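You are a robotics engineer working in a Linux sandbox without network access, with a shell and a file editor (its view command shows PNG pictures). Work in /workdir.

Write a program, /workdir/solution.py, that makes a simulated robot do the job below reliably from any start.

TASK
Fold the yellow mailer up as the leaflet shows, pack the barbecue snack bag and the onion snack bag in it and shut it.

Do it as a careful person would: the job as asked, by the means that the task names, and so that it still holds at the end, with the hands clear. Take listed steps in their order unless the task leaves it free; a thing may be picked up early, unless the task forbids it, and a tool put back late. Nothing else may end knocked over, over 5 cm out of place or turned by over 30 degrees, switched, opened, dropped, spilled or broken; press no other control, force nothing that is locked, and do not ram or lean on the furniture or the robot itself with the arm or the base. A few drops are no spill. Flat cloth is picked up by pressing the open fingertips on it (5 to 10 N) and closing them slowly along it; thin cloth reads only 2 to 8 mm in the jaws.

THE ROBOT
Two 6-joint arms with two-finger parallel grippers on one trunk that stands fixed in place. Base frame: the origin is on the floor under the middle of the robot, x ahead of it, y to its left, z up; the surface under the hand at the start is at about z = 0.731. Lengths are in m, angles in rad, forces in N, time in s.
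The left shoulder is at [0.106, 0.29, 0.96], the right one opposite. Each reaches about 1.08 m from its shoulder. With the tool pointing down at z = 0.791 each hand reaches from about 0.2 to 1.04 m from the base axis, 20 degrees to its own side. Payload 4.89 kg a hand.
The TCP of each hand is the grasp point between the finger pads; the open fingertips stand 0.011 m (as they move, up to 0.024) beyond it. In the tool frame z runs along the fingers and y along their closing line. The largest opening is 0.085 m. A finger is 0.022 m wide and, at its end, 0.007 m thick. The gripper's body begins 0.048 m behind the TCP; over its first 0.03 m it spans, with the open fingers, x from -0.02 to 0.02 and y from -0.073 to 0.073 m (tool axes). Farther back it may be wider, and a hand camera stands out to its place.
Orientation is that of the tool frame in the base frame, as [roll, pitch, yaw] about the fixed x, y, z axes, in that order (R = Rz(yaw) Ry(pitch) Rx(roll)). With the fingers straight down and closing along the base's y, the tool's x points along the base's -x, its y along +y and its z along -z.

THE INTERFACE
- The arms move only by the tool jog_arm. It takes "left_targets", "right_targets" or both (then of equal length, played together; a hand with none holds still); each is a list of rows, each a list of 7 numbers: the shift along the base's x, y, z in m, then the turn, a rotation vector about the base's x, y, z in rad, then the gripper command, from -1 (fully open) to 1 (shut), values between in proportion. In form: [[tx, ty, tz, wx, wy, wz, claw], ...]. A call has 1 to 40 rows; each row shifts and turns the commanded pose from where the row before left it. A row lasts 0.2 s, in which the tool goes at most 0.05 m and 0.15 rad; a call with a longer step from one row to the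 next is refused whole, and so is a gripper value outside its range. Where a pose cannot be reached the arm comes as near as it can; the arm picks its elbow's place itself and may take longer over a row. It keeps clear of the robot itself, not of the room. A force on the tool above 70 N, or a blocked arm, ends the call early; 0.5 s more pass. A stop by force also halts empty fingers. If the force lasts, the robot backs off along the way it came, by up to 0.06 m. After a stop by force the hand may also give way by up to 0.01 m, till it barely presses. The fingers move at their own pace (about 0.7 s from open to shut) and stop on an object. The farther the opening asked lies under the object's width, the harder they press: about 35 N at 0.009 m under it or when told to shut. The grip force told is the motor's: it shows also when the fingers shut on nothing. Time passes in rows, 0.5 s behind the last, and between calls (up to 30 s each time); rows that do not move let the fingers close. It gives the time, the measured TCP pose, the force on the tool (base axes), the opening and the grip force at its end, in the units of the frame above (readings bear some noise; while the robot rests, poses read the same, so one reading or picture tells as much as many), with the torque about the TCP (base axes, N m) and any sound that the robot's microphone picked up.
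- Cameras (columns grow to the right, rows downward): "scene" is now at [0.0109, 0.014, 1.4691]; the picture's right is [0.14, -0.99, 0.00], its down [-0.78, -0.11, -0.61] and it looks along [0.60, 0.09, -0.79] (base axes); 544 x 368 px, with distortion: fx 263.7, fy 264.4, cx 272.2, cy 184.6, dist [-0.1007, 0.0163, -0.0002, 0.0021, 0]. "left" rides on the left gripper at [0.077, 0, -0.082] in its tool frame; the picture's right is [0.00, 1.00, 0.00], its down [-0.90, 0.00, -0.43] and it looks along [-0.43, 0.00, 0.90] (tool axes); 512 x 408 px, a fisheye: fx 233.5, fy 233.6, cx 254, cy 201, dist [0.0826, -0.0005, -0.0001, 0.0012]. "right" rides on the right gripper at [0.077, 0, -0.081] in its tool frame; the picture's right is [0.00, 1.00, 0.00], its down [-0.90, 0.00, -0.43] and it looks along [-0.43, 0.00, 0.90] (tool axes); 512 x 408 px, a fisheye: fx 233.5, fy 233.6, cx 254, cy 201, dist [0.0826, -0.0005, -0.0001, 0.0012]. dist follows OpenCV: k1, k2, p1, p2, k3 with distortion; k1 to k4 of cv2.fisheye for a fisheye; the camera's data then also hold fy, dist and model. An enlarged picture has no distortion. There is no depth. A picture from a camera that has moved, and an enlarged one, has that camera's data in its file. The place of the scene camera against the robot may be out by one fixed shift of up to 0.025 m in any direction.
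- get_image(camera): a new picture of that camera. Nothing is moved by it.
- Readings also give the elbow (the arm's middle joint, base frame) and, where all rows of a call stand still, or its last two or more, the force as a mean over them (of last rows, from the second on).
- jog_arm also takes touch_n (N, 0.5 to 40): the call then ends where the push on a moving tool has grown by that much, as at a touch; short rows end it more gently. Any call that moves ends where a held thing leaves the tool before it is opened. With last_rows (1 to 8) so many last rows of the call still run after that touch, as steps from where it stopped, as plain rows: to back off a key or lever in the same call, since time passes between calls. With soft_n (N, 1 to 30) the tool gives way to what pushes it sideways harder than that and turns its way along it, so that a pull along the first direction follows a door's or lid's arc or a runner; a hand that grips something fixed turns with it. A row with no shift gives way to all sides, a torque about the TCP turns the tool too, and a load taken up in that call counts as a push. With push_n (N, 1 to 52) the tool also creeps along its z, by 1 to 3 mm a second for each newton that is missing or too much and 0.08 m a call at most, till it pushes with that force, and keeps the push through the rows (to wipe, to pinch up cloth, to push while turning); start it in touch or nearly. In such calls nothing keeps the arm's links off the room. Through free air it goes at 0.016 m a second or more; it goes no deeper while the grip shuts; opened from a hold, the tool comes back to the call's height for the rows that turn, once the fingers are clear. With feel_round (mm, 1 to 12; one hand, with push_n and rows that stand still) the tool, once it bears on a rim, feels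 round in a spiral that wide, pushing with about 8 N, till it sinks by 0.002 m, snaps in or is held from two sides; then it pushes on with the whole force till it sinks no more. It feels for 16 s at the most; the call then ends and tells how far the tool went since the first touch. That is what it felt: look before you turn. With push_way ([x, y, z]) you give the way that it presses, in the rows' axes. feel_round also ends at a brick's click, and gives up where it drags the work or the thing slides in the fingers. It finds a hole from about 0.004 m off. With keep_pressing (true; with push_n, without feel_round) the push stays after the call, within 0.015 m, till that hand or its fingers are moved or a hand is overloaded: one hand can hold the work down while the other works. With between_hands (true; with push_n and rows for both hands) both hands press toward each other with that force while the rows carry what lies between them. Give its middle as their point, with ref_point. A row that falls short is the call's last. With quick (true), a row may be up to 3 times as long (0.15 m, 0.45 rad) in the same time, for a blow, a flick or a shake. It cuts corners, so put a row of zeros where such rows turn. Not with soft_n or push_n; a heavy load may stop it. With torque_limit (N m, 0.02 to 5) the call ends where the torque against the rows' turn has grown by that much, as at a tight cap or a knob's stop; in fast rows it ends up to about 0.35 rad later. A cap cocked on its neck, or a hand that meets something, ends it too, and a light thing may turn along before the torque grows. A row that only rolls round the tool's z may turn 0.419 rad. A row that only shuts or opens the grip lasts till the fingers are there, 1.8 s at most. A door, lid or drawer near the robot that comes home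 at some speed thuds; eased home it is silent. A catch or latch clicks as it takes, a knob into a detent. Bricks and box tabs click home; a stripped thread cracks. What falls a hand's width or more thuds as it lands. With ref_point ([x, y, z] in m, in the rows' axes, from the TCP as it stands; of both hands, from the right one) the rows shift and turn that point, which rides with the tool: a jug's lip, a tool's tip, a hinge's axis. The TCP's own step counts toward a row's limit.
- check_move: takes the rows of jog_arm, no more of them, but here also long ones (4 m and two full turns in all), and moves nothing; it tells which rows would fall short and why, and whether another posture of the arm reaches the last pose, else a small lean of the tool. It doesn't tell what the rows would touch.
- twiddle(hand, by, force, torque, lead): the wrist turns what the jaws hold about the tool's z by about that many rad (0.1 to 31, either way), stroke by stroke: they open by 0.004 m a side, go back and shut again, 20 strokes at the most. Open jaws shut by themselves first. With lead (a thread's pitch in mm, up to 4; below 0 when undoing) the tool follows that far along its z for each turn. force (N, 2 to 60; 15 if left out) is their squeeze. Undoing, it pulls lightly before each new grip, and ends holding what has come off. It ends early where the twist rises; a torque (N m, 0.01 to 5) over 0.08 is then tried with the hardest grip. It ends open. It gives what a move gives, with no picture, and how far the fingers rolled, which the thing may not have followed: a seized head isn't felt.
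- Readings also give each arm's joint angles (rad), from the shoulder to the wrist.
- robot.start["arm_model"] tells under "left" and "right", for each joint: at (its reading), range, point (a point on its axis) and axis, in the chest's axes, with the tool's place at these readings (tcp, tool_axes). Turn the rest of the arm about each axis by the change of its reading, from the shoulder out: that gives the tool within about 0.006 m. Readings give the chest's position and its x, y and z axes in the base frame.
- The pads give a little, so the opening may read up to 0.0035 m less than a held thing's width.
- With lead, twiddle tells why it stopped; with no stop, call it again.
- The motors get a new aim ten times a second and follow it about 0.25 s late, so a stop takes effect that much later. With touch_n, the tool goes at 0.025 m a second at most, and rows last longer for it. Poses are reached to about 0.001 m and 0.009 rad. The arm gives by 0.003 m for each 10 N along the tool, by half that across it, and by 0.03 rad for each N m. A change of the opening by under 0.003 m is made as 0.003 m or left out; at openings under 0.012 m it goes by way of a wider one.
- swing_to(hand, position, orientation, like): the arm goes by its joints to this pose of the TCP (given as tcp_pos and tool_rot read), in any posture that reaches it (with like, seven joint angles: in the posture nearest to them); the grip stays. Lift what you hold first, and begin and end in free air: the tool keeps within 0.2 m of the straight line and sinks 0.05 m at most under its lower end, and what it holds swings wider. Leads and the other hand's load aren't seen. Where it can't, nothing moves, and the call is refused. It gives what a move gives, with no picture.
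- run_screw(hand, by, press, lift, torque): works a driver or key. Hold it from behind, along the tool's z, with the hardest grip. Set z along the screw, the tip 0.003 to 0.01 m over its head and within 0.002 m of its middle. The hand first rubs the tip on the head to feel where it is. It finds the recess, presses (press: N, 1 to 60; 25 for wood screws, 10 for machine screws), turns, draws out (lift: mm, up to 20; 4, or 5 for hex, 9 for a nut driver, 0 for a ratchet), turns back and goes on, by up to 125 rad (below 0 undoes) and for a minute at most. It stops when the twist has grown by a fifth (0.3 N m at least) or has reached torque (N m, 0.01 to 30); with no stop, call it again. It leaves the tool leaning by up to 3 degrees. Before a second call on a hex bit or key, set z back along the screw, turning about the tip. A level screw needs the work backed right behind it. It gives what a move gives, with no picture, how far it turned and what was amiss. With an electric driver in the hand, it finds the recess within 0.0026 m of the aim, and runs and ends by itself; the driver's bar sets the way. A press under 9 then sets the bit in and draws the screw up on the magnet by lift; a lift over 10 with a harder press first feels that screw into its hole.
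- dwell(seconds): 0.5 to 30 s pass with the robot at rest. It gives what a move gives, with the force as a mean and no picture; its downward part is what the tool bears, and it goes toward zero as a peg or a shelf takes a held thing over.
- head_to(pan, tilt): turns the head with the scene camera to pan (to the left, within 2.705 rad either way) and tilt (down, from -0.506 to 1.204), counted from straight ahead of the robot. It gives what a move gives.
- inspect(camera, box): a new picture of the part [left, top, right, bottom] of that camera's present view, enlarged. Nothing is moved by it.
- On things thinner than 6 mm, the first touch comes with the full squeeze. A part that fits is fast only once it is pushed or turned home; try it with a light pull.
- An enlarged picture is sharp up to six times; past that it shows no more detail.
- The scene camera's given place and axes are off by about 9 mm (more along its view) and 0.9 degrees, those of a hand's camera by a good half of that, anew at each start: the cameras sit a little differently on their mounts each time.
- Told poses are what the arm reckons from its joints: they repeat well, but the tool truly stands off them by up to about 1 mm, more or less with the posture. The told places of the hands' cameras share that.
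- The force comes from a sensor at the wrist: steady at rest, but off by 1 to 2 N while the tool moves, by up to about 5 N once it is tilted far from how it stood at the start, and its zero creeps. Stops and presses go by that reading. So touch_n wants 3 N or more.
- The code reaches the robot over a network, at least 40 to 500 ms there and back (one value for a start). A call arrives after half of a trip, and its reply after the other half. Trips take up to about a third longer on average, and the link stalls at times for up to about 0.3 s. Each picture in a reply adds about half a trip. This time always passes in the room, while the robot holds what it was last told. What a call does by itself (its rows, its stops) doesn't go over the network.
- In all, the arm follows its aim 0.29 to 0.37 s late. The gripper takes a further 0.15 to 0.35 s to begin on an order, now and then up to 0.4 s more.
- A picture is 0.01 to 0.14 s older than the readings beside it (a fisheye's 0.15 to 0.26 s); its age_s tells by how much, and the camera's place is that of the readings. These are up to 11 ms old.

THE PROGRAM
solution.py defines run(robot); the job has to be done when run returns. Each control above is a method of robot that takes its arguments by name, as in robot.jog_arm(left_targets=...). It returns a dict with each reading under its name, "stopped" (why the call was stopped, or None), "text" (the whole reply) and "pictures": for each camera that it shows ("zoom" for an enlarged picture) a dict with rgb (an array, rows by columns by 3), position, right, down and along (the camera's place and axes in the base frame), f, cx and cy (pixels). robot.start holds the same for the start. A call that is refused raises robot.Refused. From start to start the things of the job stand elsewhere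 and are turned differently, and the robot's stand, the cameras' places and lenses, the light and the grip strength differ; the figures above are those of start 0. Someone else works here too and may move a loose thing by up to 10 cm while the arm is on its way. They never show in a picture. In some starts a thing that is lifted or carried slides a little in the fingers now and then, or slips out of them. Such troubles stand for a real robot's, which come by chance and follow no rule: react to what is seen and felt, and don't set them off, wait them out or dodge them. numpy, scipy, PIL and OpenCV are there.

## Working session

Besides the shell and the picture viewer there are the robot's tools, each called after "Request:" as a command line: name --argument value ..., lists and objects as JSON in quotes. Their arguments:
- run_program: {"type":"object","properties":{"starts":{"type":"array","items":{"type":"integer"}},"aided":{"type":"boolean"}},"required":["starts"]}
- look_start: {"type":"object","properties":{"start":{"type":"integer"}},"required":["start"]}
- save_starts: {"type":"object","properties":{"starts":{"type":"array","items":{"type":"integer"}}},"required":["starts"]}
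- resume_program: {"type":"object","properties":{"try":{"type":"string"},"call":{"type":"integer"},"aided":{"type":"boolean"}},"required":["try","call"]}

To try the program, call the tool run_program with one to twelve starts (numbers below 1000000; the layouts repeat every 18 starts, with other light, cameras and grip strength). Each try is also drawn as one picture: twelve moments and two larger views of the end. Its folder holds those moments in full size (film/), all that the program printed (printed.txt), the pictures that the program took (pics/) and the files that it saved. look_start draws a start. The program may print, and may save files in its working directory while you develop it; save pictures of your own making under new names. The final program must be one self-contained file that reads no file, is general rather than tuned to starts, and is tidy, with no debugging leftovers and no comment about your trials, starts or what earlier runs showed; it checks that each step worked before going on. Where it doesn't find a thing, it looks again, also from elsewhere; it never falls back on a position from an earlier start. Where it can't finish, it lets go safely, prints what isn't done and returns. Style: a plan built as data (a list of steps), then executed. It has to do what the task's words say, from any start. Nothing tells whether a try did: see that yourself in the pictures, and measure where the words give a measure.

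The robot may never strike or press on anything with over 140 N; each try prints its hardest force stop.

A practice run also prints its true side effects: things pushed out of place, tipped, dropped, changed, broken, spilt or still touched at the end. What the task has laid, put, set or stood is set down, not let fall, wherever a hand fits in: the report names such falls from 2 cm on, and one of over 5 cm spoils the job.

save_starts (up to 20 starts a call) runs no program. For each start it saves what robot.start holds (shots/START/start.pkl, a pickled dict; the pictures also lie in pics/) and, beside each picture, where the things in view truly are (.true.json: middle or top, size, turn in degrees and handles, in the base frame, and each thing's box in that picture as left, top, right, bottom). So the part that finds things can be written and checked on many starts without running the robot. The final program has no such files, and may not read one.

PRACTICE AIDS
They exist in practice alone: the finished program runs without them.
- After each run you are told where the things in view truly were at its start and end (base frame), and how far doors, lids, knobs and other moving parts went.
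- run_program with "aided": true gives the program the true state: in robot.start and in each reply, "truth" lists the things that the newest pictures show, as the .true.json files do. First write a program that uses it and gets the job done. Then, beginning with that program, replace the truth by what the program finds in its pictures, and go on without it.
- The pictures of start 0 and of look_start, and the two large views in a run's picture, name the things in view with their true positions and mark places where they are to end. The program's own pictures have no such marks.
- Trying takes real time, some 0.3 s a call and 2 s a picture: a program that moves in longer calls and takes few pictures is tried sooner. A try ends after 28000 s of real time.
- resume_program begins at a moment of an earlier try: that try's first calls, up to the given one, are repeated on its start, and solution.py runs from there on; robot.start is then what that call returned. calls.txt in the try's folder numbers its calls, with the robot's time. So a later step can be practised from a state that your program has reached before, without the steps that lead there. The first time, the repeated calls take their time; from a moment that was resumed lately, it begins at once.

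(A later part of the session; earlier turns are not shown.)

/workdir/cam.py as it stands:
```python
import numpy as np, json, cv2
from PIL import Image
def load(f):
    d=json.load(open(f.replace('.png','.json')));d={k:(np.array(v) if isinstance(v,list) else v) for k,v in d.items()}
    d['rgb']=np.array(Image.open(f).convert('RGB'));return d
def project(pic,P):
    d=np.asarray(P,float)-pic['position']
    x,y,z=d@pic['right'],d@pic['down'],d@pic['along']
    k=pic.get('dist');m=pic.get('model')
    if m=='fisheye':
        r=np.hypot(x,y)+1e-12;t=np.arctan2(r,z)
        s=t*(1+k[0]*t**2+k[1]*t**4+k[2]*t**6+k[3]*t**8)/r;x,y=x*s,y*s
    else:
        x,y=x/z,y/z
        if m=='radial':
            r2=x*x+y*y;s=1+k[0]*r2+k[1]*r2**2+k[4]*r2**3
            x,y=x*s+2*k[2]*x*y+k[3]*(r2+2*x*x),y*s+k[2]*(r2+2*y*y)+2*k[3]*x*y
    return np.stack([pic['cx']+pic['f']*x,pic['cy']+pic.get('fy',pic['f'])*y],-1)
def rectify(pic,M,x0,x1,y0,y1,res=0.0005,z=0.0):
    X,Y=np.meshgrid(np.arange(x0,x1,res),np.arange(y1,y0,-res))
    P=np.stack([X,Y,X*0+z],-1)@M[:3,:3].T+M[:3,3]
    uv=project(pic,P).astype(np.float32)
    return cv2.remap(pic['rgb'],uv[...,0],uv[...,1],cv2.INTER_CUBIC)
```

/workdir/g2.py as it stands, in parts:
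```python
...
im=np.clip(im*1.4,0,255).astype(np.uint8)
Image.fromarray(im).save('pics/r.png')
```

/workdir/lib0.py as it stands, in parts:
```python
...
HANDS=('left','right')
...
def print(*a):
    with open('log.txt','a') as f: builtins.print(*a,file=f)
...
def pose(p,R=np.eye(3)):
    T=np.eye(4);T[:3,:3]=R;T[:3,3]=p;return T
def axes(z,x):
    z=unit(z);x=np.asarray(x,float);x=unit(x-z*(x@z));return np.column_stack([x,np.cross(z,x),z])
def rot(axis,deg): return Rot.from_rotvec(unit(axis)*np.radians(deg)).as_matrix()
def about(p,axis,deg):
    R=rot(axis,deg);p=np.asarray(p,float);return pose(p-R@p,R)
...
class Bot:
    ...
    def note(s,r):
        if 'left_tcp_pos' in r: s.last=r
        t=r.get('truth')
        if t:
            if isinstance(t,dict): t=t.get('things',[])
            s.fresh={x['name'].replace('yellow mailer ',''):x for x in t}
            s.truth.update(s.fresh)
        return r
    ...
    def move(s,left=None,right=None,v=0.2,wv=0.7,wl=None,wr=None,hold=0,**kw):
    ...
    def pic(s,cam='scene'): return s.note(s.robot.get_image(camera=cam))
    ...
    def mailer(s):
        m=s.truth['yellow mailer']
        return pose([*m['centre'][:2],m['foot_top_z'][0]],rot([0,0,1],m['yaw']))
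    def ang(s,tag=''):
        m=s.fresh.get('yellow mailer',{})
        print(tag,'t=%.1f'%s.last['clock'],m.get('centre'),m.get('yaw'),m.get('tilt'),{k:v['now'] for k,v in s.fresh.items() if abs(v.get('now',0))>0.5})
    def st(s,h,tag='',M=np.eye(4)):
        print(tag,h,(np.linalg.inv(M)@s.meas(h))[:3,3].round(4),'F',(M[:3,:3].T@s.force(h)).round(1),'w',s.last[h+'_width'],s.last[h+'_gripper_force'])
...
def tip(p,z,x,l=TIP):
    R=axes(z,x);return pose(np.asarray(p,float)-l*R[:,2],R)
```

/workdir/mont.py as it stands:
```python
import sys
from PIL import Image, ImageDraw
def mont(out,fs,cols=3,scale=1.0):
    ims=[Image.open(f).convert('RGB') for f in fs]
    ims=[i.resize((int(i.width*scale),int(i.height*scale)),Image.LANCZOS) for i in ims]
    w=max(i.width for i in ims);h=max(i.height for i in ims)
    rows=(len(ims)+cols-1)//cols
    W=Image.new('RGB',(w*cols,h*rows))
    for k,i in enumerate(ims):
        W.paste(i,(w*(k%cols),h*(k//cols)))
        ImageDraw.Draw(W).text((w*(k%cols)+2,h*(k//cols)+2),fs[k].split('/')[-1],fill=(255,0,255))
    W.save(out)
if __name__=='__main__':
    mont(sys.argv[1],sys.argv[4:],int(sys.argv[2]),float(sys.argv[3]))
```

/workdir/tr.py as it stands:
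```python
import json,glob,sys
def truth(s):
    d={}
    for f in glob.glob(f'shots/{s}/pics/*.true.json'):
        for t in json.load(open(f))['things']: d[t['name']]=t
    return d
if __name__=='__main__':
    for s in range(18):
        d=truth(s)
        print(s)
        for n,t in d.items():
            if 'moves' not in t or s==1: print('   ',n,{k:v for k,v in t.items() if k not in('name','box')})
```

```bash
cd /workdir; d=$(ls -d runs/* | tail -1); cat $d/log.txt | cut -c1-170; python3 mont.py pics/m.png 3 1 $(ls $d/pics/*.png | grep -v 000_)
```

```text
touch left [-0.0368  0.0001  0.0169] F [-0.1  1.   1.6] w 0.0851 0.6
table right [-0.0251 -0.1485  0.0229] F [0.2 0.  0.6] w 0.0 25.0
pin left [-0.0366  0.0002  0.0164] F [ 2.8 -4.2 24.6] w 0.0855 0.2
 t=10.4 [0.522, 0.227, 0.722] -92.0 0 {}
['yellow mailer', 'barbecue snack bag', 'inside', 'onion snack bag', 'front wall', 'left outer wall', 'back wall', 'left front ear', 'left back ear', 'left wall top', 'ri
0 right [-0.0246 -0.1394  0.0229] F [ 0.7 -0.5  0.5] w 0.0 24.6
1 right [-0.0246 -0.1391  0.0231] F [ 0.3 -1.9 -0.1] w 0.0 21.1
2 right [-0.0246 -0.1389  0.0232] F [ 0.5 -4.9  0.4] w 0.0 21.3
3 right [-0.0247 -0.1384  0.0232] F [ 0.5 -6.3  0.5] w 0.0 21.1
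2 right [-0.0246 -0.1385  0.0249] F [ 0.4 -5.1 -0.4] w 0.0 20.7
 t=19.6 [0.523, 0.228, 0.722] -92.0 0 {'front wall': 1.4}
5 right [-0.0247 -0.1382  0.0288] F [-0.1 -4.2 -0.7] w 0.0 20.6
 t=21.4 [0.523, 0.228, 0.722] -92.0 0 {'front wall': 4.4}
10 right [-0.0247 -0.1355  0.0355] F [ 0.3 -0.1  0.4] w 0.0 24.6
 t=23.3 [0.523, 0.228, 0.722] -92.0 0 {}
20 right [-0.0253 -0.1326  0.0476] F [ 0.7 -0.6  0.1] w 0.0 25.2
 t=25.5 [0.523, 0.228, 0.722] -92.0 0 {}
30 right [-0.025  -0.127   0.0592] F [ 0.5 -0.2 -0.2] w 0.0 24.4
 t=27.6 [0.523, 0.228, 0.722] -92.0 0 {}
```

```bash
cd /workdir; cat > e4.py <<'E'
def run(robot):
    b=Bot(robot);M=b.mailer()
    L=lambda p:M@tip(p,[0,0,-1],[0,-1,0],0.011)
    d=lambda v:pose(M[:3,:3]@np.array(v,float))
    b.move(left=L([0,0,0.01]),wl=0.085)
    b.move(left=L([0,0,-0.01]),touch_n=4,v=0.01);b.st('left','touch',M)
    for dz in (0.002,0.004):
        b.move(left=pose([0,0,-dz])@b.cmd['left']);b.st('left','pin',M)
        for v,sp in (([-0.04,0,0],0.03),([0.04,0,0],0.1),([0,-0.04,0],0.05)):
            b.move(left=d(v)@b.cmd['left'],v=sp);b.st('left',v,M);b.ang()
        for a in (15,-15):
            b.move(left=about(b.cmd['left'][:3,3],[0,0,1],a)@b.cmd['left'],wv=0.3);b.st('left',a,M);b.ang()
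    b.move(left=d([0,0,0.05])@b.cmd['left'])
    M=b.mailer()
    L=lambda p:M@tip(np.add(p,[-0.03,0.01,0.0]),[0.57,0,-0.82],[-1,0,0],0.011)
    Q=lambda p:M@tip(p,[-0.35,0.8,-0.45],[1,0,0])
    b.move(left=L([0,0,0.02]),right=Q([0.04,-0.15,0.05]),wr=0,wl=0.06)
    b.move(left=L([0,0,-0.01]),touch_n=4,v=0.01);b.st('left','touch',M)
    b.move(left=pose([0,0,-0.006])@b.cmd['left']);b.st('left','pin',M)
    b.move(right=[Q([0.04,-0.14,-0.015]),Q([0.04,-0.112,-0.015])],v=0.08);b.st('right','under',M)
    b.pic('right');b.ang()
    for a in (20,40,60,75,90,105):
        arc=[Q([0.04,-0.056-0.055*np.cos(t),0.055*np.sin(t)]) for t in np.radians(np.linspace(-12 if a<50 else 5,a-8,8))]
        b.move(right=arc,v=0.06,hold=3);b.st('right',a,M);b.ang()
        b.move(right=arc[::-1],v=0.08,hold=3);b.st('right','off',M);b.ang()
    b.note(robot.dwell(seconds=15));b.ang()
    b.pic();b.ang()
E
cat lib0.py e4.py > solution.py
```

```text
(no output)
```

Request:
run_program --starts '[17]' --aided true

```text
start 17: the program ran to its end; ended at 92 s after 34 calls; force stops 0; side effects: order is still touched; picture: runs/009_start17/film.png
truly, at the start (base frame, m): yellow mailer middle [0.522, 0.227, 0.722], turned -92.0 degrees; barbecue snack bag middle [0.494, -0.138, 0.788], turned -59.0 degrees; yellow mailer inside top [0.526, 0.227, 0.723], turned -92.0 degrees; onion snack bag middle [0.551, -0.105, 0.788], turned -59.0 degrees; bag spout middle [0.722, -0.312, 0.754], turned -86.0 degrees; yellow mailer left back ear middle [0.616, 0.333, 0.722], turned to 0.0 degrees (shut 90.0, open 0.0); wooden bag holder middle [0.522, -0.122, 0.745], turned -59.0 degrees; yellow mailer left lid wing middle [0.709, 0.326, 0.722], turned to 0.0 degrees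 (shut 90.0, open 0.0); yellow mailer left outer wall middle [0.526, 0.349, 0.722], turned to -0.0 degrees (shut 90.0, open 0.0); yellow mailer left wall top middle [0.527, 0.388, 0.722], turned to 0.0 degrees (shut 90.0, open 0.0); yellow mailer left inner wall middle [0.529, 0.425, 0.722], turned to 0.0 degrees (shut 90.0, open 0.0); yellow mailer back wall middle [0.614, 0.224, 0.722], turned to -0.0 degrees (shut 90.0, open 0.0); spacer sleeve middle [0.782, -0.378, 0.788], turned -86.0 degrees; yellow mailer lid middle [0.705, 0.221, 0.722], turned to -0.0 degrees (shut 90.0, open 0.0); yellow mailer left front ear middle [0.435, 0.339, 0.722], turned to -0.0 degrees (shut 90.0, open 0.0); yellow mailer tuck flap middle [0.792, 0.218, 0.722], turned to -0.0 degrees (shut 90.0, open 0.0)
truly, at the end (base frame, m): yellow mailer middle [0.473, 0.239, 0.722], turned -94.0 degrees; barbecue snack bag middle [0.494, -0.138, 0.788], turned -59.0 degrees; yellow mailer inside top [0.477, 0.239, 0.723], turned -94.0 degrees; onion snack bag middle [0.551, -0.105, 0.788], turned -59.0 degrees; yellow mailer left outer wall middle [0.481, 0.361, 0.722], turned to 0.0 degrees (shut 90.0, open 0.0); yellow mailer back wall middle [0.565, 0.233, 0.722], turned to 0.0 degrees (shut 90.0, open 0.0); yellow mailer front wall middle [0.381, 0.246, 0.722], turned to 0.1 degrees (shut 90.0, open 0.0); yellow mailer left back ear middle [0.57, 0.341, 0.722], turned to 0.0 degrees (shut 90.0, open 0.0); yellow mailer right front ear middle [0.375, 0.137, 0.722], turned to 0.0 degrees (shut 90.0, open 0.0); yellow mailer left front ear middle [0.39, 0.354, 0.722], turned to 0.1 degrees (shut 90.0, open 0.0); yellow mailer left wall top middle [0.484, 0.399, 0.722], turned to -0.0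 degrees (shut 90.0, open 0.0); yellow mailer right outer wall middle [0.464, 0.118, 0.722], turned to -0.0 degrees (shut 90.0, open 0.0); yellow mailer right back ear middle [0.555, 0.125, 0.722], turned to 0.0 degrees (shut 90.0, open 0.0); yellow mailer left inner wall middle [0.487, 0.437, 0.722], turned to 0.0 degrees (shut 90.0, open 0.0); yellow mailer lid middle [0.655, 0.226, 0.722], turned to -0.0 degrees (shut 90.0, open 0.0); yellow mailer left lid wing middle [0.663, 0.331, 0.722], turned to 0.0 degrees (shut 90.0, open 0.0)
truly, parts that move: yellow mailer left back ear turns from 90 (shut) to 0 (open) degrees: 0 at the start, 0 to 0 on the way, 0 at the end; yellow mailer left lid wing turns from 90 (shut) to 0 (open) degrees: 0 at the start, 0 to 0 on the way, 0 at the end; yellow mailer left outer wall turns from 90 (shut) to 0 (open) degrees: -0 at the start, -0 to -0 on the way, 0 at the end; yellow mailer left wall top turns from 90 (shut) to 0 (open) degrees: 0 at the start, 0 to 0 on the way, -0 at the end; yellow mailer left inner wall turns from 90 (shut) to 0 (open) degrees: 0 at the start, 0 to 0 on the way, 0 at the end; yellow mailer back wall turns from 90 (shut) to 0 (open) degrees: -0 at the start, -0 to -0 on the way, 0 at the end; yellow mailer lid turns from 90 (shut) to 0 (open) degrees: -0 at the start, -0 to -0 on the way, -0 at the end; yellow mailer left front ear turns from 90 (shut) to 0 (open) degrees: -0 at the start, -0 to 0.1 on the way, 0.1 at the end
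```

```bash
cd /workdir; d=$(ls -d runs/* | tail -1); cat $d/log.txt | cut -c1-170; python3 mont.py pics/m.png 3 1 $(ls $d/pics/*.png | grep -v 000_)
```

```text
touch left [-0.0001 -0.0001  0.0125] F [-0.   0.3  1.2] w 0.0851 0.3
pin left [-0.0001 -0.0001  0.0124] F [-0.4 -0.6  5.9] w 0.0851 0.0
[-0.04, 0, 0] left [-0.0388 -0.0001  0.0124] F [ 2.2 -0.2  5.3] w 0.0855 1.0
 t=8.3 [0.524, 0.256, 0.722] -93.0 0 {}
[0.04, 0, 0] left [-0.001   0.0003  0.0123] F [-2.5 -0.2  5.4] w 0.0859 1.7
 t=9.6 [0.524, 0.235, 0.722] -92.0 0 {}
[0, -0.04, 0] left [-0.0001 -0.0389  0.0127] F [0.5 2.6 5.4] w 0.0851 0.4
 t=11.6 [0.495, 0.235, 0.722] -92.0 0 {}
15 left [-0.     -0.0391  0.0125] F [-1.2 -0.   5.7] w 0.0855 0.2
 t=13.5 [0.495, 0.235, 0.722] -92.0 0 {}
-15 left [ 0.0002 -0.04    0.0122] F [1.4 0.2 6. ] w 0.0855 0.0
 t=15.5 [0.495, 0.235, 0.722] -92.0 0 {}
pin left [ 0.0005 -0.04    0.0119] F [-0.4 -2.7 17.2] w 0.0855 0.8
[-0.04, 0, 0] left [-0.0383 -0.0397  0.0112] F [ 6.2 -0.3 12.5] w 0.0866 2.4
 t=19.0 [0.497, 0.266, 0.722] -94.0 0 {}
   > ['stopped in row 2 (left hand): the held thing left the tool; the commanded pose is now the measured one']
[0.04, 0, 0] left [-0.0014 -0.0396  0.0119] F [-0.7 -0.2  2.3] w 0.0859 0.9
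 t=20.8 [0.497, 0.24, 0.722] -93.0 0 {}
[0, -0.04, 0] left [-0.0017 -0.0793  0.0127] F [0.1 2.1 3. ] w 0.0855 0.4
 t=22.7 [0.473, 0.239, 0.722] -94.0 0 {}
15 left [-0.0012 -0.0794  0.0126] F [ 0.5 -1.9  4.3] w 0.0855 0.7
 t=24.7 [0.479, 0.24, 0.722] -93.0 0 {}
-15 left [-0.0019 -0.079   0.0131] F [0.2 1.8 3.3] w 0.0851 0.2
 t=26.6 [0.473, 0.239, 0.722] -94.0 0 {}
   > ["right hand out of reach, approached as far as the arm can: row 14 (row 14: the arm would meet the robot's body; short by 0.009 m and 0.035 rad)"]
touch left [-0.0333  0.0078  0.0245] F [-0.2 -0.1  1. ] w 0.0604 0.2
pin left [-0.0334  0.0095  0.0228] F [ 4.5  0.2 13.5] w 0.0616 2.7
   > ["right hand out of reach, approached as far as the arm can: row 1 (row 1: the arm would meet the robot's body; short by 0.012 m and 0.0 rad)"]
under right [ 0.0798 -0.1423  0.0826] F [-1.5 -0.6 -0.7] w 0.0 24.7
 t=36.2 [0.473, 0.239, 0.722] -94.0 0 {}
20 right [ 0.0798 -0.1395  0.1092] F [-0.9 -0.9 -1. ] w 0.0 24.8
 t=39.9 [0.473, 0.239, 0.722] -94.0 0 {}
off right [ 0.0801 -0.1402  0.0864] F [-1.6 -0.7 -0.5] w 0.0 24.2
 t=43.0 [0.473, 0.239, 0.722] -94.0 0 {}
40 right [ 0.0798 -0.1327  0.1269] F [-1.3 -0.8 -1.3] w 0.0 24.7
 t=46.2 [0.473, 0.239, 0.722] -94.0 0 {}
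off right [ 0.08   -0.1401  0.0865] F [-1.7 -0.9 -0.7] w 0.0 24.7
 t=49.3 [0.473, 0.239, 0.722] -94.0 0 {}
60 right [ 0.0803 -0.1197  0.141 ] F [-1.3 -1.6 -1. ] w 0.0 24.8
 t=52.6 [0.473, 0.239, 0.722] -94.0 0 {}
off right [ 0.0792 -0.1412  0.1026] F [-1.5 -1.1 -0.4] w 0.0 25.0
 t=55.8 [0.473, 0.239, 0.722] -94.0 0 {}
75 right [ 0.0798 -0.1077  0.1482] F [-1.6 -1.5 -1.6] w 0.0 24.3
 t=59.0 [0.473, 0.239, 0.722] -94.0 0 {}
off right [ 0.0799 -0.1406  0.1025] F [-1.6 -0.8 -0.6] w 0.0 24.7
 t=62.1 [0.473, 0.239, 0.722] -94.0 0 {}
90 right [ 0.0802 -0.0935  0.1523] F [-1.6 -1.8 -0.3] w 0.0 24.2
 t=65.3 [0.473, 0.239, 0.722] -94.0 0 {}
off right [ 0.0799 -0.1411  0.1027] F [-1.6 -1.3 -0.7] w 0.0 24.5
 t=68.4 [0.473, 0.239, 0.722] -94.0 0 {}
105 right [ 0.0797 -0.0791  0.1527] F [-1.6 -1.5 -0.8] w 0.0 24.9
 t=73.0 [0.473, 0.239, 0.722] -94.0 0 {}
off right [ 0.0797 -0.1405  0.1026] F [-1.3 -0.4 -0.6] w 0.0 24.5
 t=76.1 [0.473, 0.239, 0.722] -94.0 0 {}
 t=91.9 [0.473, 0.239, 0.722] -94.0 0 {}
 t=91.9 [0.473, 0.239, 0.722] -94.0 0 {}
```

```bash
cd /workdir; cat > g3.py <<'E'
from cam import *
from tr import truth
ims=[]
for s in range(18):
    pic=load(f'shots/{s}/pics/000_scene.png');z=truth(s)['yellow mailer']['foot_top_z'][0]
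    M=np.array([[0,1,0,0],[-1,0,0,0],[0,0,1,z],[0,0,0,1.]])
    res=0.004
    im=rectify(pic,M,-.8,.7,0.1,1.25,res).copy()
    im=np.clip(im*(110/im[40:180].mean()),0,255).astype(np.uint8)
    for x in (0.4,0.6,0.8,1.0): cv2.line(im,(0,int((1.25-x)/res)),(999,int((1.25-x)/res)),(0,255,255),1)
    for y in (-0.42,0,0.42): cv2.line(im,(int((0.8+y)/res),0),(int((0.8+y)/res),999),(0,255,255),1)
    cv2.putText(im,str(s),(5,280),0,0.8,(255,0,255),2)
    ims.append(im)
ims+=[ims[0]*0]*2
Image.fromarray(np.vstack([np.hstack(ims[i:i+5]) for i in range(0,20,5)])).save('pics/r.png')
E
python3 g3.py
```

```text
(no output)
```

View /workdir/pics/r.png

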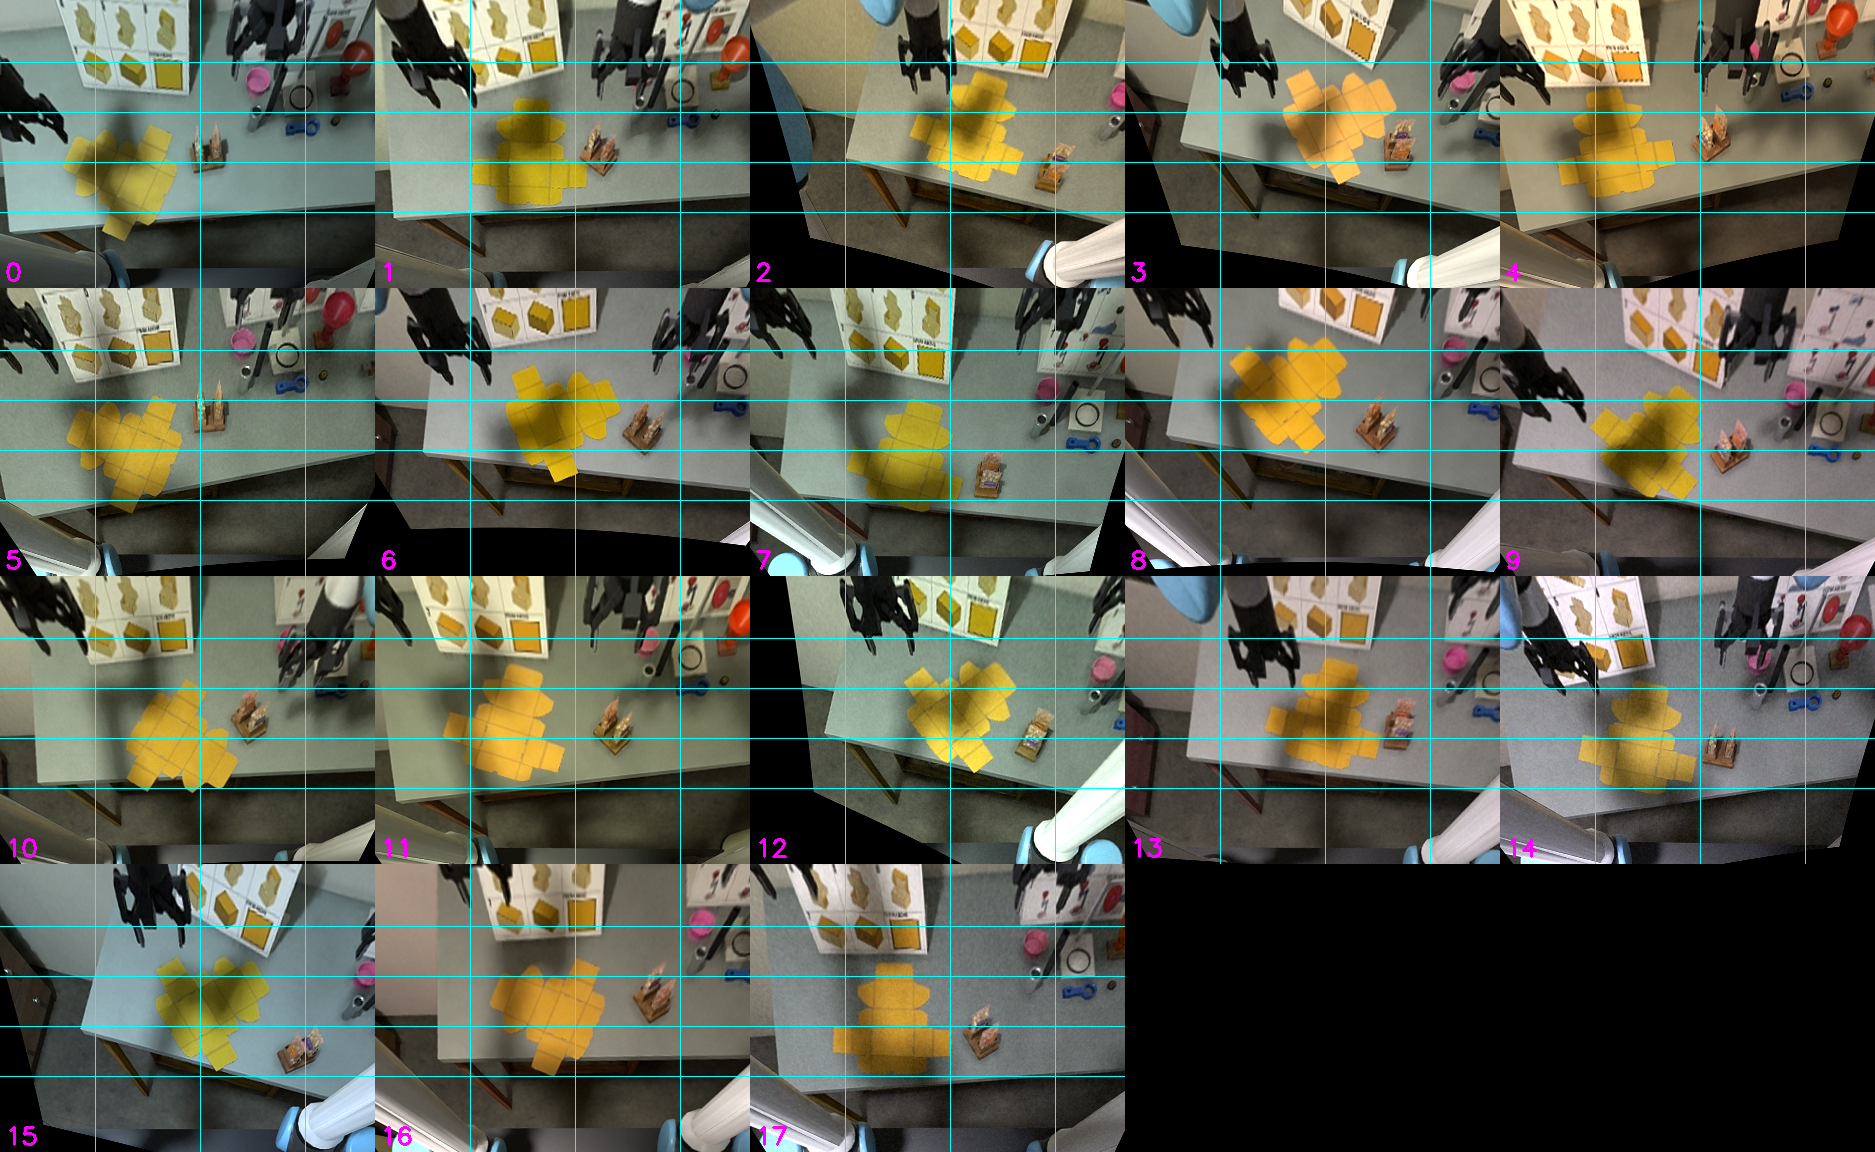

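```bash
cd /workdir; sed -n 13,17p runs/009_start17/calls.txt; cat > e5.py <<'E'
def run(robot):
    b=Bot(robot);M=b.mailer()
    L=lambda p:M@tip(np.add(p,[-0.05,0.03,0.0]),[0.57,0,-0.82],[-1,0,0],0.024)
    Q=lambda p:M@tip(p,[-0.45,0.55,-0.7],[1,0,0])
    b.move(left=L([0,0,0.02]),right=Q([0.06,-0.15,0.05]),wr=0,wl=0.0)
    b.move(left=L([0,0,-0.01]),touch_n=4,v=0.01);b.st('left','touch',M)
    b.move(left=pose([0,0,-0.006])@b.cmd['left']);b.st('left','pin',M)
    b.move(right=[Q([0.06,-0.15,-0.02]),Q([0.06,-0.127,-0.02])],v=0.08);b.st('right','under',M)
    b.pic('right');b.ang()
    b.move(right=[Q([0.06,-0.127,0.012])],v=0.08,hold=3);b.st('right','up',M);b.ang()
    for a in (20,40,60,75,90,105,120):
        arc=[Q([0.06,-0.127,-0.02]),Q([0.06,-0.127,0.012])]+[Q([0.06,-0.056-0.055*np.cos(t),0.055*np.sin(t)]) for t in np.radians(np.linspace(13,max(13,a-10),5))]
        if a>70:arc=arc[1:]
        b.move(right=arc,v=0.08,hold=3);b.st('right',a,M);b.ang()
        b.move(right=arc[::-1],v=0.08,hold=3);b.st('right','off',M);b.ang()
    b.note(robot.dwell(seconds=15));b.ang()
    b.pic();b.ang()
E
cat lib0.py e5.py > solution.py
```

```text
13 24.7 s jog_arm
14 26.6 s jog_arm
15 28.0 s jog_arm
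16 31.7 s jog_arm
17 33.8 s jog_arm
```

Request:
resume_program --try "009_start17" --call 15 --aided true

```text
start 17: the program ran to its end; ended at 105 s after 22 calls; force stops 0; side effects: order is still touched; picture: runs/010_start17/film.png
truly, at the start (base frame, m): yellow mailer middle [0.522, 0.227, 0.722], turned -92.0 degrees; barbecue snack bag middle [0.494, -0.138, 0.788], turned -59.0 degrees; yellow mailer inside top [0.526, 0.227, 0.723], turned -92.0 degrees; onion snack bag middle [0.551, -0.105, 0.788], turned -59.0 degrees; bag spout middle [0.722, -0.312, 0.754], turned -86.0 degrees; yellow mailer left back ear middle [0.616, 0.333, 0.722], turned to 0.0 degrees (shut 90.0, open 0.0); wooden bag holder middle [0.522, -0.122, 0.745], turned -59.0 degrees; yellow mailer left lid wing middle [0.709, 0.326, 0.722], turned to 0.0 degrees (shut 90.0, open 0.0); yellow mailer left outer wall middle [0.526, 0.349, 0.722], turned to -0.0 degrees (shut 90.0, open 0.0); yellow mailer left wall top middle [0.527, 0.388, 0.722], turned to 0.0 degrees (shut 90.0, open 0.0); yellow mailer left inner wall middle [0.529, 0.425, 0.722], turned to 0.0 degrees (shut 90.0, open 0.0); yellow mailer back wall middle [0.614, 0.224, 0.722], turned to -0.0 degrees (shut 90.0, open 0.0); spacer sleeve middle [0.782, -0.378, 0.788], turned -86.0 degrees; yellow mailer lid middle [0.705, 0.221, 0.722], turned to -0.0 degrees (shut 90.0, open 0.0); yellow mailer left front ear middle [0.435, 0.339, 0.722], turned to -0.0 degrees (shut 90.0, open 0.0); yellow mailer tuck flap middle [0.792, 0.218, 0.722], turned to -0.0 degrees (shut 90.0, open 0.0)
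truly, at the end (base frame, m): yellow mailer middle [0.473, 0.239, 0.722], turned -94.0 degrees; barbecue snack bag middle [0.494, -0.138, 0.788], turned -59.0 degrees; yellow mailer inside top [0.477, 0.239, 0.723], turned -94.0 degrees; onion snack bag middle [0.551, -0.105, 0.788], turned -59.0 degrees; yellow mailer left outer wall middle [0.482, 0.361, 0.722], turned to 0.0 degrees (shut 90.0, open 0.0); yellow mailer left back ear middle [0.571, 0.341, 0.722], turned to 0.0 degrees (shut 90.0, open 0.0); yellow mailer back wall middle [0.565, 0.233, 0.722], turned to 0.0 degrees (shut 90.0, open 0.0); yellow mailer left wall top middle [0.485, 0.399, 0.722], turned to -0.0 degrees (shut 90.0, open 0.0); yellow mailer right front ear middle [0.375, 0.138, 0.722], turned to 0.0 degrees (shut 90.0, open 0.0); yellow mailer front wall middle [0.382, 0.246, 0.722], turned to 0.0 degrees (shut 90.0, open 0.0); yellow mailer left front ear middle [0.391, 0.354, 0.722], turned to 0.1 degrees (shut 90.0, open 0.0); yellow mailer left inner wall middle [0.488, 0.437, 0.722], turned to 0.0 degrees (shut 90.0, open 0.0); yellow mailer left lid wing middle [0.664, 0.331, 0.722], turned to 0.0 degrees (shut 90.0, open 0.0); yellow mailer lid middle [0.656, 0.226, 0.722], turned to -0.0 degrees (shut 90.0, open 0.0); yellow mailer right outer wall middle [0.465, 0.118, 0.722], turned to -0.0 degrees (shut 90.0, open 0.0); yellow mailer right back ear middle [0.556, 0.125, 0.722], turned to 0.0 degrees (shut 90.0, open 0.0)
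truly, parts that move: yellow mailer left back ear turns from 90 (shut) to 0 (open) degrees: 0 at the start, 0 to 0 on the way, 0 at the end; yellow mailer left lid wing turns from 90 (shut) to 0 (open) degrees: 0 at the start, 0 to 0 on the way, 0 at the end; yellow mailer left outer wall turns from 90 (shut) to 0 (open) degrees: -0 at the start, -0 to -0 on the way, 0 at the end; yellow mailer left wall top turns from 90 (shut) to 0 (open) degrees: 0 at the start, 0 to 0 on the way, -0 at the end; yellow mailer left inner wall turns from 90 (shut) to 0 (open) degrees: 0 at the start, 0 to 0 on the way, 0 at the end; yellow mailer back wall turns from 90 (shut) to 0 (open) degrees: -0 at the start, -0 to -0 on the way, 0 at the end; yellow mailer lid turns from 90 (shut) to 0 (open) degrees: -0 at the start, -0 to -0 on the way, -0 at the end; yellow mailer left front ear turns from 90 (shut) to 0 (open) degrees: -0 at the start, -0 to 0.1 on the way, 0.1 at the end
```

```bash
cd /workdir; d=$(ls -d runs/* | tail -1); cat $d/log.txt | cut -c1-170; python3 mont.py pics/m.png 3 1 $(ls $d/pics/*.png | grep -v 000_)
```

```text
touch left [-0.0636  0.0298  0.0274] F [0.3 0.8 1.5] w 0.0 21.0
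pin left [-0.0638  0.0298  0.0269] F [ 2.  -3.3 18.6] w 0.0 21.3
   > ["right hand out of reach, approached as far as the arm can: row 3 (row 3: the arm would meet the robot's body; short by 0.012 m and 0.0 rad)"]
under right [ 0.072  -0.1638  0.0362] F [-2.2 -1.2  0.3] w 0.0 25.1
 t=37.0 [0.473, 0.239, 0.722] -94.0 0 {}
up right [ 0.072  -0.1634  0.0685] F [-1.7 -0.7 -0.8] w 0.0 24.5
 t=39.4 [0.473, 0.239, 0.722] -94.0 0 {}
20 right [ 0.0723 -0.1462  0.0692] F [-1.9 -1.5 -1. ] w 0.0 24.5
 t=42.9 [0.473, 0.239, 0.722] -94.0 0 {}
off right [ 0.0722 -0.1635  0.0367] F [-1.5 -0.4 -0.6] w 0.0 24.2
 t=46.3 [0.473, 0.239, 0.722] -94.0 0 {}
40 right [ 0.0714 -0.1404  0.0837] F [-1.  -1.2 -1. ] w 0.0 24.3
 t=49.6 [0.473, 0.239, 0.722] -94.0 0 {}
off right [ 0.072  -0.1635  0.0368] F [-1.9 -0.6 -0.9] w 0.0 24.0
 t=53.0 [0.473, 0.239, 0.722] -94.0 0 {}
60 right [ 0.072  -0.1276  0.0988] F [-1.5 -1.6 -1.2] w 0.0 24.5
 t=56.3 [0.473, 0.239, 0.722] -94.0 0 {}
off right [ 0.0719 -0.1636  0.0363] F [-1.7 -0.9 -0.3] w 0.0 24.3
 t=59.6 [0.473, 0.239, 0.722] -94.0 0 {}
75 right [ 0.0721 -0.1155  0.1061] F [-1.9 -1.  -1.1] w 0.0 24.6
 t=62.8 [0.473, 0.239, 0.722] -94.0 0 {}
off right [ 0.0719 -0.1636  0.0686] F [-2.3 -0.6 -0.9] w 0.0 24.4
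 t=65.8 [0.473, 0.239, 0.722] -94.0 0 {}
90 right [ 0.0719 -0.1024  0.1105] F [-1.6 -0.7 -0.4] w 0.0 24.5
 t=69.6 [0.473, 0.239, 0.722] -94.0 0 {}
off right [ 0.0714 -0.1635  0.0687] F [-1.6 -0.2 -1.1] w 0.0 24.8
 t=73.3 [0.473, 0.239, 0.722] -94.0 0 {}
105 right [ 0.0723 -0.0875  0.112 ] F [-1.4 -1.5 -0.9] w 0.0 24.3
 t=77.1 [0.473, 0.239, 0.722] -94.0 0 {}
off right [ 0.0718 -0.1633  0.0689] F [-1.3 -0.6 -0.6] w 0.0 24.3
 t=80.8 [0.473, 0.239, 0.722] -94.0 0 {}
120 right [ 0.072  -0.0738  0.1084] F [-1.6 -1.7 -0.9] w 0.0 24.5
 t=84.5 [0.473, 0.239, 0.722] -94.0 0 {}
off right [ 0.0716 -0.1638  0.0687] F [-1.8 -0.1 -0.9] w 0.0 24.0
 t=88.3 [0.473, 0.239, 0.722] -94.0 0 {}
 t=104.1 [0.473, 0.239, 0.722] -94.0 0 {}
 t=104.1 [0.473, 0.239, 0.722] -94.0 0 {}
```

```bash
cd /workdir; cat > kin.py <<'E'
def arm(hand,T):
    """Joint angles (6) and link points for a tool pose; None if out of reach."""
    S=np.array([1,-1,1.]) if hand=='left' else np.ones(3)
    p,x,z=T[:3,3]*S,T[:3,0]*S,T[:3,2]*S
    B=np.array([0.06,-0.42,0.96]);up=np.array([0,0,1.])
    W=p-0.242*z;r=W-B
    h=np.arctan2(r[1],r[0])-np.arcsin(min(1,0.134/np.hypot(r[0],r[1])))
    e=np.array([np.cos(h),np.sin(h),0]);n=np.array([-e[1],e[0],0])
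    q5=np.arccos(np.clip(z@n,-1,1));phi=np.arctan2(-z@e,-z[2])
    u=np.cos(phi)*e-np.sin(phi)*up
    V=W-0.1*u;a,c=(V-B)@e,(V-B)[2];D=np.hypot(a,c)
    q3=np.arccos(np.clip((D*D-0.425**2-0.392**2)/(2*0.425*0.392),-1,1))
    q1=np.arctan2(a,c)-np.arctan2(0.392*np.sin(q3),0.425+0.392*np.cos(q3))
    q6=np.arctan2(np.cross(-u,x)@z,-u@x)
    E=B+0.425*(np.sin(q1)*e+np.cos(q1)*up)
    pts=np.array([B+0.138*n,E+0.138*n,E+0.007*n,V-0.127*n,V,W,p-0.1*z,p])*S
    return np.array([h,q1,q3,q1+q3-phi,q5,q6]),pts,D
E
cat > e6.py <<'E'
import pickle
def run(robot):
    b=Bot(robot);rng=np.random.default_rng(0);out=[]
    for h in HANDS: print(arm(h,b.cmd[h])[0].round(3),b.last[h+'_joint angles'])
    b.move(left=pose([0.55,0.3,1.0],axes([0,0,-1],[-1,0,0])),right=pose([0.55,-0.3,1.0],axes([0,0,-1],[-1,0,0])),wl=0,wr=0)
    def row(A,B):return [*map(float,B[:3,3]-A[:3,3]),*map(float,Rot.from_matrix(B[:3,:3]@A[:3,:3].T).as_rotvec()),1]
    def rnd(mx,c=0,sp=np.pi):
        t=np.radians(rng.uniform(0,mx));a=c+rng.uniform(-sp,sp)
        z=[np.sin(t)*np.cos(a),np.sin(t)*np.sin(a),-np.cos(t)]
        return rot(z,rng.uniform(-90,90))@axes(z,[-1,0,0])
    t=time.time()
    for i in range(120):
        h=HANDS[i%2];sg=1 if h=='left' else -1
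        R=rnd(55,0,2);p=np.array([rng.uniform(0.25,0.45),sg*rng.uniform(-0.3,0.3),1.05])
        A=pose(p,R);B=pose(p-[0,0,0.5],R)
        o=HANDS[1-i%2];C=pose([0.1,-sg*0.35,0])@b.cmd[o]
        r=robot.check_move(**{h+'_targets':[row(b.cmd[h],A),row(A,B)],o+'_targets':[row(b.cmd[o],C),row(C,C)]})
        out.append(('body',h,A,B,r['text']))
        if i<3:print(r.keys(),r['text'],time.time()-t)
    for i in range(200):
        c=np.array([rng.uniform(0.5,0.7),rng.uniform(-0.1,0.2),0.8])
        A={};B={}
        a=rng.uniform(-0.9,0.9)
        for h,sg in zip(HANDS,(1,-1)):
            R=rnd(50,-sg*np.pi/2,1.5);p=c+rng.uniform(-0.04,0.04,3)
            A[h]=pose(p+sg*0.17*np.array([np.sin(a),np.cos(a),0]),R);B[h]=pose(p-sg*0.01*np.array([np.sin(a),np.cos(a),0]),R)
        r=robot.check_move(**{h+'_targets':[row(b.cmd[h],A[h])]+[[v/36 for v in row(A[h],B[h])[:6]]+[1]]*36 for h in HANDS})
        out.append(('arms',None,A,B,r['text']))
        if i<3:print(r['text'],time.time()-t)
    pickle.dump(out,open('probe.pkl','wb'))
    robot.head_to(pan=0,tilt=1.2);b.pic()
E
cat lib0.py kin.py e6.py > solution.py
```

```text
(no output)
```

Request:
run_program --starts '[13]' --aided true

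```text
start 13: the program ran to its end; ended at 26 s after 323 calls; force stops 0; side effects: none; picture: runs/011_start13/film.png
truly, at the start (base frame, m): yellow mailer middle [0.649, 0.031, 0.727], turned -105.0 degrees; barbecue snack bag middle [0.675, -0.269, 0.793], turned 85.0 degrees; yellow mailer inside top [0.653, 0.03, 0.728], turned -105.0 degrees; onion snack bag middle [0.609, -0.263, 0.793], turned 85.0 degrees; bag spout middle [0.771, -0.448, 0.759], turned -96.0 degrees; yellow mailer left front ear middle [0.589, 0.158, 0.727], turned to -0.0 degrees (shut 90.0, open 0.0); yellow mailer front wall middle [0.561, 0.054, 0.727], turned to 0.0 degrees (shut 90.0, open 0.0); wooden bag holder middle [0.642, -0.266, 0.75], turned 85.0 degrees; spacer sleeve middle [0.818, -0.523, 0.794], turned -96.0 degrees; yellow mailer left outer wall middle [0.68, 0.149, 0.727], turned to -0.0 degrees (shut 90.0, open 0.0); yellow mailer left wall top middle [0.689, 0.186, 0.727], turned to 0.0 degrees (shut 90.0, open 0.0); yellow mailer left inner wall middle [0.699, 0.222, 0.727], turned to 0.0 degrees (shut 90.0, open 0.0); yellow mailer right front ear middle [0.535, -0.051, 0.727], turned to -0.0 degrees (shut 90.0, open 0.0); yellow mailer left back ear middle [0.764, 0.113, 0.727], turned to 0.0 degrees (shut 90.0, open 0.0); yellow mailer right inner wall middle [0.599, -0.161, 0.727], turned to 0.0 degrees (shut 90.0, open 0.0); yellow mailer back wall middle [0.738, 0.008, 0.727], turned to -0.0 degrees (shut 90.0, open 0.0)
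truly, at the end (base frame, m): yellow mailer middle [0.649, 0.031, 0.727], turned -105.0 degrees; barbecue snack bag middle [0.675, -0.269, 0.793], turned 85.0 degrees; yellow mailer inside top [0.653, 0.03, 0.728], turned -105.0 degrees; onion snack bag middle [0.609, -0.263, 0.793], turned 85.0 degrees; wooden bag holder middle [0.642, -0.266, 0.75], turned 85.0 degrees; yellow mailer right inner wall middle [0.599, -0.161, 0.727], turned to 0.0 degrees (shut 90.0, open 0.0); yellow mailer left front ear middle [0.589, 0.158, 0.727], turned to -0.0 degrees (shut 90.0, open 0.0); yellow mailer left inner wall middle [0.699, 0.222, 0.727], turned to 0.0 degrees (shut 90.0, open 0.0); yellow mailer left wall top middle [0.689, 0.186, 0.727], turned to 0.0 degrees (shut 90.0, open 0.0); yellow mailer right wall top middle [0.609, -0.124, 0.727], turned to 0.0 degrees (shut 90.0, open 0.0); yellow mailer left outer wall middle [0.68, 0.149, 0.727], turned to -0.0 degrees (shut 90.0, open 0.0); bag spout middle [0.771, -0.448, 0.759], turned -96.0 degrees; yellow mailer right outer wall middle [0.619, -0.087, 0.727], turned to -0.0 degrees (shut 90.0, open 0.0); yellow mailer front wall middle [0.561, 0.054, 0.727], turned to 0.0 degrees (shut 90.0, open 0.0); yellow mailer right front ear middle [0.535, -0.051, 0.727], turned to -0.0 degrees (shut 90.0, open 0.0); yellow mailer right back ear middle [0.709, -0.097, 0.727], turned to 0.0 degrees (shut 90.0, open 0.0)
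truly, parts that move: yellow mailer left front ear turns from 90 (shut) to 0 (open) degrees: -0 at the start, -0 to -0 on the way, -0 at the end; yellow mailer front wall turns from 90 (shut) to 0 (open) degrees: 0 at the start, 0 to 0 on the way, 0 at the end; yellow mailer left outer wall turns from 90 (shut) to 0 (open) degrees: -0 at the start, -0 to -0 on the way, -0 at the end; yellow mailer left wall top turns from 90 (shut) to 0 (open) degrees: 0 at the start, 0 to 0 on the way, 0 at the end; yellow mailer left inner wall turns from 90 (shut) to 0 (open) degrees: 0 at the start, 0 to 0 on the way, 0 at the end; yellow mailer right front ear turns from 90 (shut) to 0 (open) degrees: -0 at the start, -0 to -0 on the way, -0 at the end; yellow mailer left back ear turns from 90 (shut) to 0 (open) degrees: 0 at the start, 0 to 0 on the way, 0 at the end; yellow mailer right inner wall turns from 90 (shut) to 0 (open) degrees: 0 at the start, 0 to 0 on the way, 0 at the end
```

```bash
cd /workdir; d=$(ls -d runs/* | tail -1); cat $d/log.txt | cut -c1-700
```

```text
[0.278 0.155 1.72  1.872 1.57  0.278] [0.278, 0.155, 0.0, 1.721, 1.873, 1.569, 0.279]
[-0.094  0.35   1.435  1.786  1.57  -0.094] [-0.094, 0.351, 0.0, 1.435, 1.785, 1.571, -0.094]
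dict_keys(['stopped', 'text', 'left hand would fall short', 'truth', 'pictures']) left hand would fall short: row 2 (row 2: the arm would meet the robot's body; short by 0.403 m and 0.0 rad; no clear posture reaches the last pose from here) 0.18902802467346191
dict_keys(['stopped', 'text', 'right hand would fall short', 'truth', 'pictures']) right hand would fall short: row 2 (row 2: the arm would meet the robot's body; short by 0.471 m and 0.0 rad; no clear posture reaches the last pose from here; it does with the tool turned by [-0.14, 0.209, -0.052] rad about the base axes) 0.3757820129394531
dict_keys(['stopped', 'text', 'every row is in reach', 'truth', 'pictures']) every row is in reach 0.5124111175537109
every row is in reach 20.208930015563965
every row is in reach 20.387980937957764
every row is in reach 20.53815722465515
```

```bash
cd /workdir; cat > a1.py <<'E'
import pickle,re,collections
from lib0 import *
del print
exec(open('kin.py').read())
out=pickle.load(open('runs/011_start13/probe.pkl','rb'))
print(collections.Counter((o[0],tuple(set(re.findall(r'row \d+: ([a-zA-Z\' 0-9]+)',o[4])))) for o in out))
L=[]
for k,h,A,B,t in out:
    m=re.search(r"short: row 2 \(row 2: the arm would meet the robot's body; short by ([\d.]+)",t)
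    if k=='body' and m:
        T=pose(B[:3,3]+[0,0,float(m[1])],B[:3,:3]);q,p,D=arm(h,T)
        if h=='left':p=p*[1,-1,1]
        L.append(np.r_[p[3],p[4],p[5],q[2]])
L=np.array(L);np.set_printoptions(precision=3,suppress=True,linewidth=200)
print(L[np.argsort(L[:,2])][::2])
E
python3 a1.py; python3 mont.py pics/m.png 1 1 $(ls runs/011_start13/pics/*.png | grep -v 000_)
```

```text
Counter({('arms', ()): 186, ('body', ("the arm would meet the robot's body",)): 55, ('body', ()): 55, ('arms', ('the arm would meet the other arm',)): 11, ('body', ('the arm would meet the other arm',)): 10, ('arms', ("the arm would meet the robot's body",)): 2, ('arms', ('joint 3 at its end ',)): 1})
[[ 0.3   -0.23   0.808  0.223 -0.129  0.808  0.302 -0.07   0.824  2.283]
 [ 0.319 -0.05   0.819  0.216  0.025  0.819  0.272  0.102  0.848  1.908]
 [ 0.313 -0.084  0.826  0.213 -0.006  0.826  0.274  0.071  0.845  2.002]
 [ 0.268 -0.283  0.837  0.201 -0.175  0.837  0.286 -0.123  0.837  2.454]
 [ 0.308  0.012  0.841  0.199  0.077  0.841  0.248  0.159  0.869  1.789]
 [ 0.217 -0.369  0.843  0.183 -0.247  0.843  0.279 -0.22   0.845  2.647]
 [ 0.227 -0.304  0.844  0.157 -0.197  0.844  0.24  -0.143  0.861  2.566]
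 [ 0.26  -0.217  0.845  0.172 -0.126  0.845  0.243 -0.058  0.862  2.375]
 [ 0.302 -0.037  0.846  0.195  0.033  0.846  0.246  0.111  0.881  1.926]
 [ 0.258 -0.276  0.847  0.186 -0.171  0.847  0.266 -0.116  0.872  2.474]
 [ 0.281 -0.193  0.849  0.192 -0.102  0.849  0.259 -0.036  0.882  2.298]
 [ 0.28  -0.228  0.85   0.199 -0.13   0.85   0.26  -0.079  0.91   2.361]
 [ 0.213 -0.284  0.852  0.132 -0.186  0.852  0.202 -0.127  0.892  2.572]
 [ 0.279 -0.207  0.854  0.193 -0.114  0.854  0.248 -0.062  0.919  2.331]
 [ 0.265 -0.165  0.857  0.167 -0.083  0.857  0.222 -0.017  0.908  2.279]
 [ 0.204 -0.348  0.861  0.152 -0.232  0.861  0.222 -0.201  0.925  2.682]
 [ 0.235 -0.18   0.862  0.134 -0.103  0.862  0.178 -0.045  0.93   2.361]
 [ 0.259 -0.097  0.863  0.152 -0.028  0.863  0.186  0.024  0.941  2.145]
 [ 0.236 -0.044  0.869  0.121  0.011  0.869  0.165  0.101  0.874  2.052]
 [ 0.18  -0.316  0.881  0.101 -0.217  0.881  0.155 -0.174  0.953  2.712]
 [ 0.195 -0.078  0.902  0.078 -0.029  0.902  0.11   0.048  0.957  2.199]
 [ 0.229 -0.186  0.996  0.128 -0.109  0.996  0.183 -0.038  0.952  2.418]
 [ 0.197 -0.385  1.002  0.172 -0.261  1.002  0.27  -0.241  1.011  2.787]
 [ 0.199 -0.411  1.022  0.197 -0.284  1.022  0.295 -0.283  1.002  2.776]
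 [ 0.177 -0.445  1.056  0.211 -0.323  1.056  0.305 -0.349  1.03   2.773]
 [ 0.12  -0.398  1.102  0.089 -0.275  1.102  0.169 -0.255  1.159  2.767]
 [ 0.057 -0.411  1.117  0.118 -0.299  1.117  0.189 -0.338  1.176  2.762]]
```

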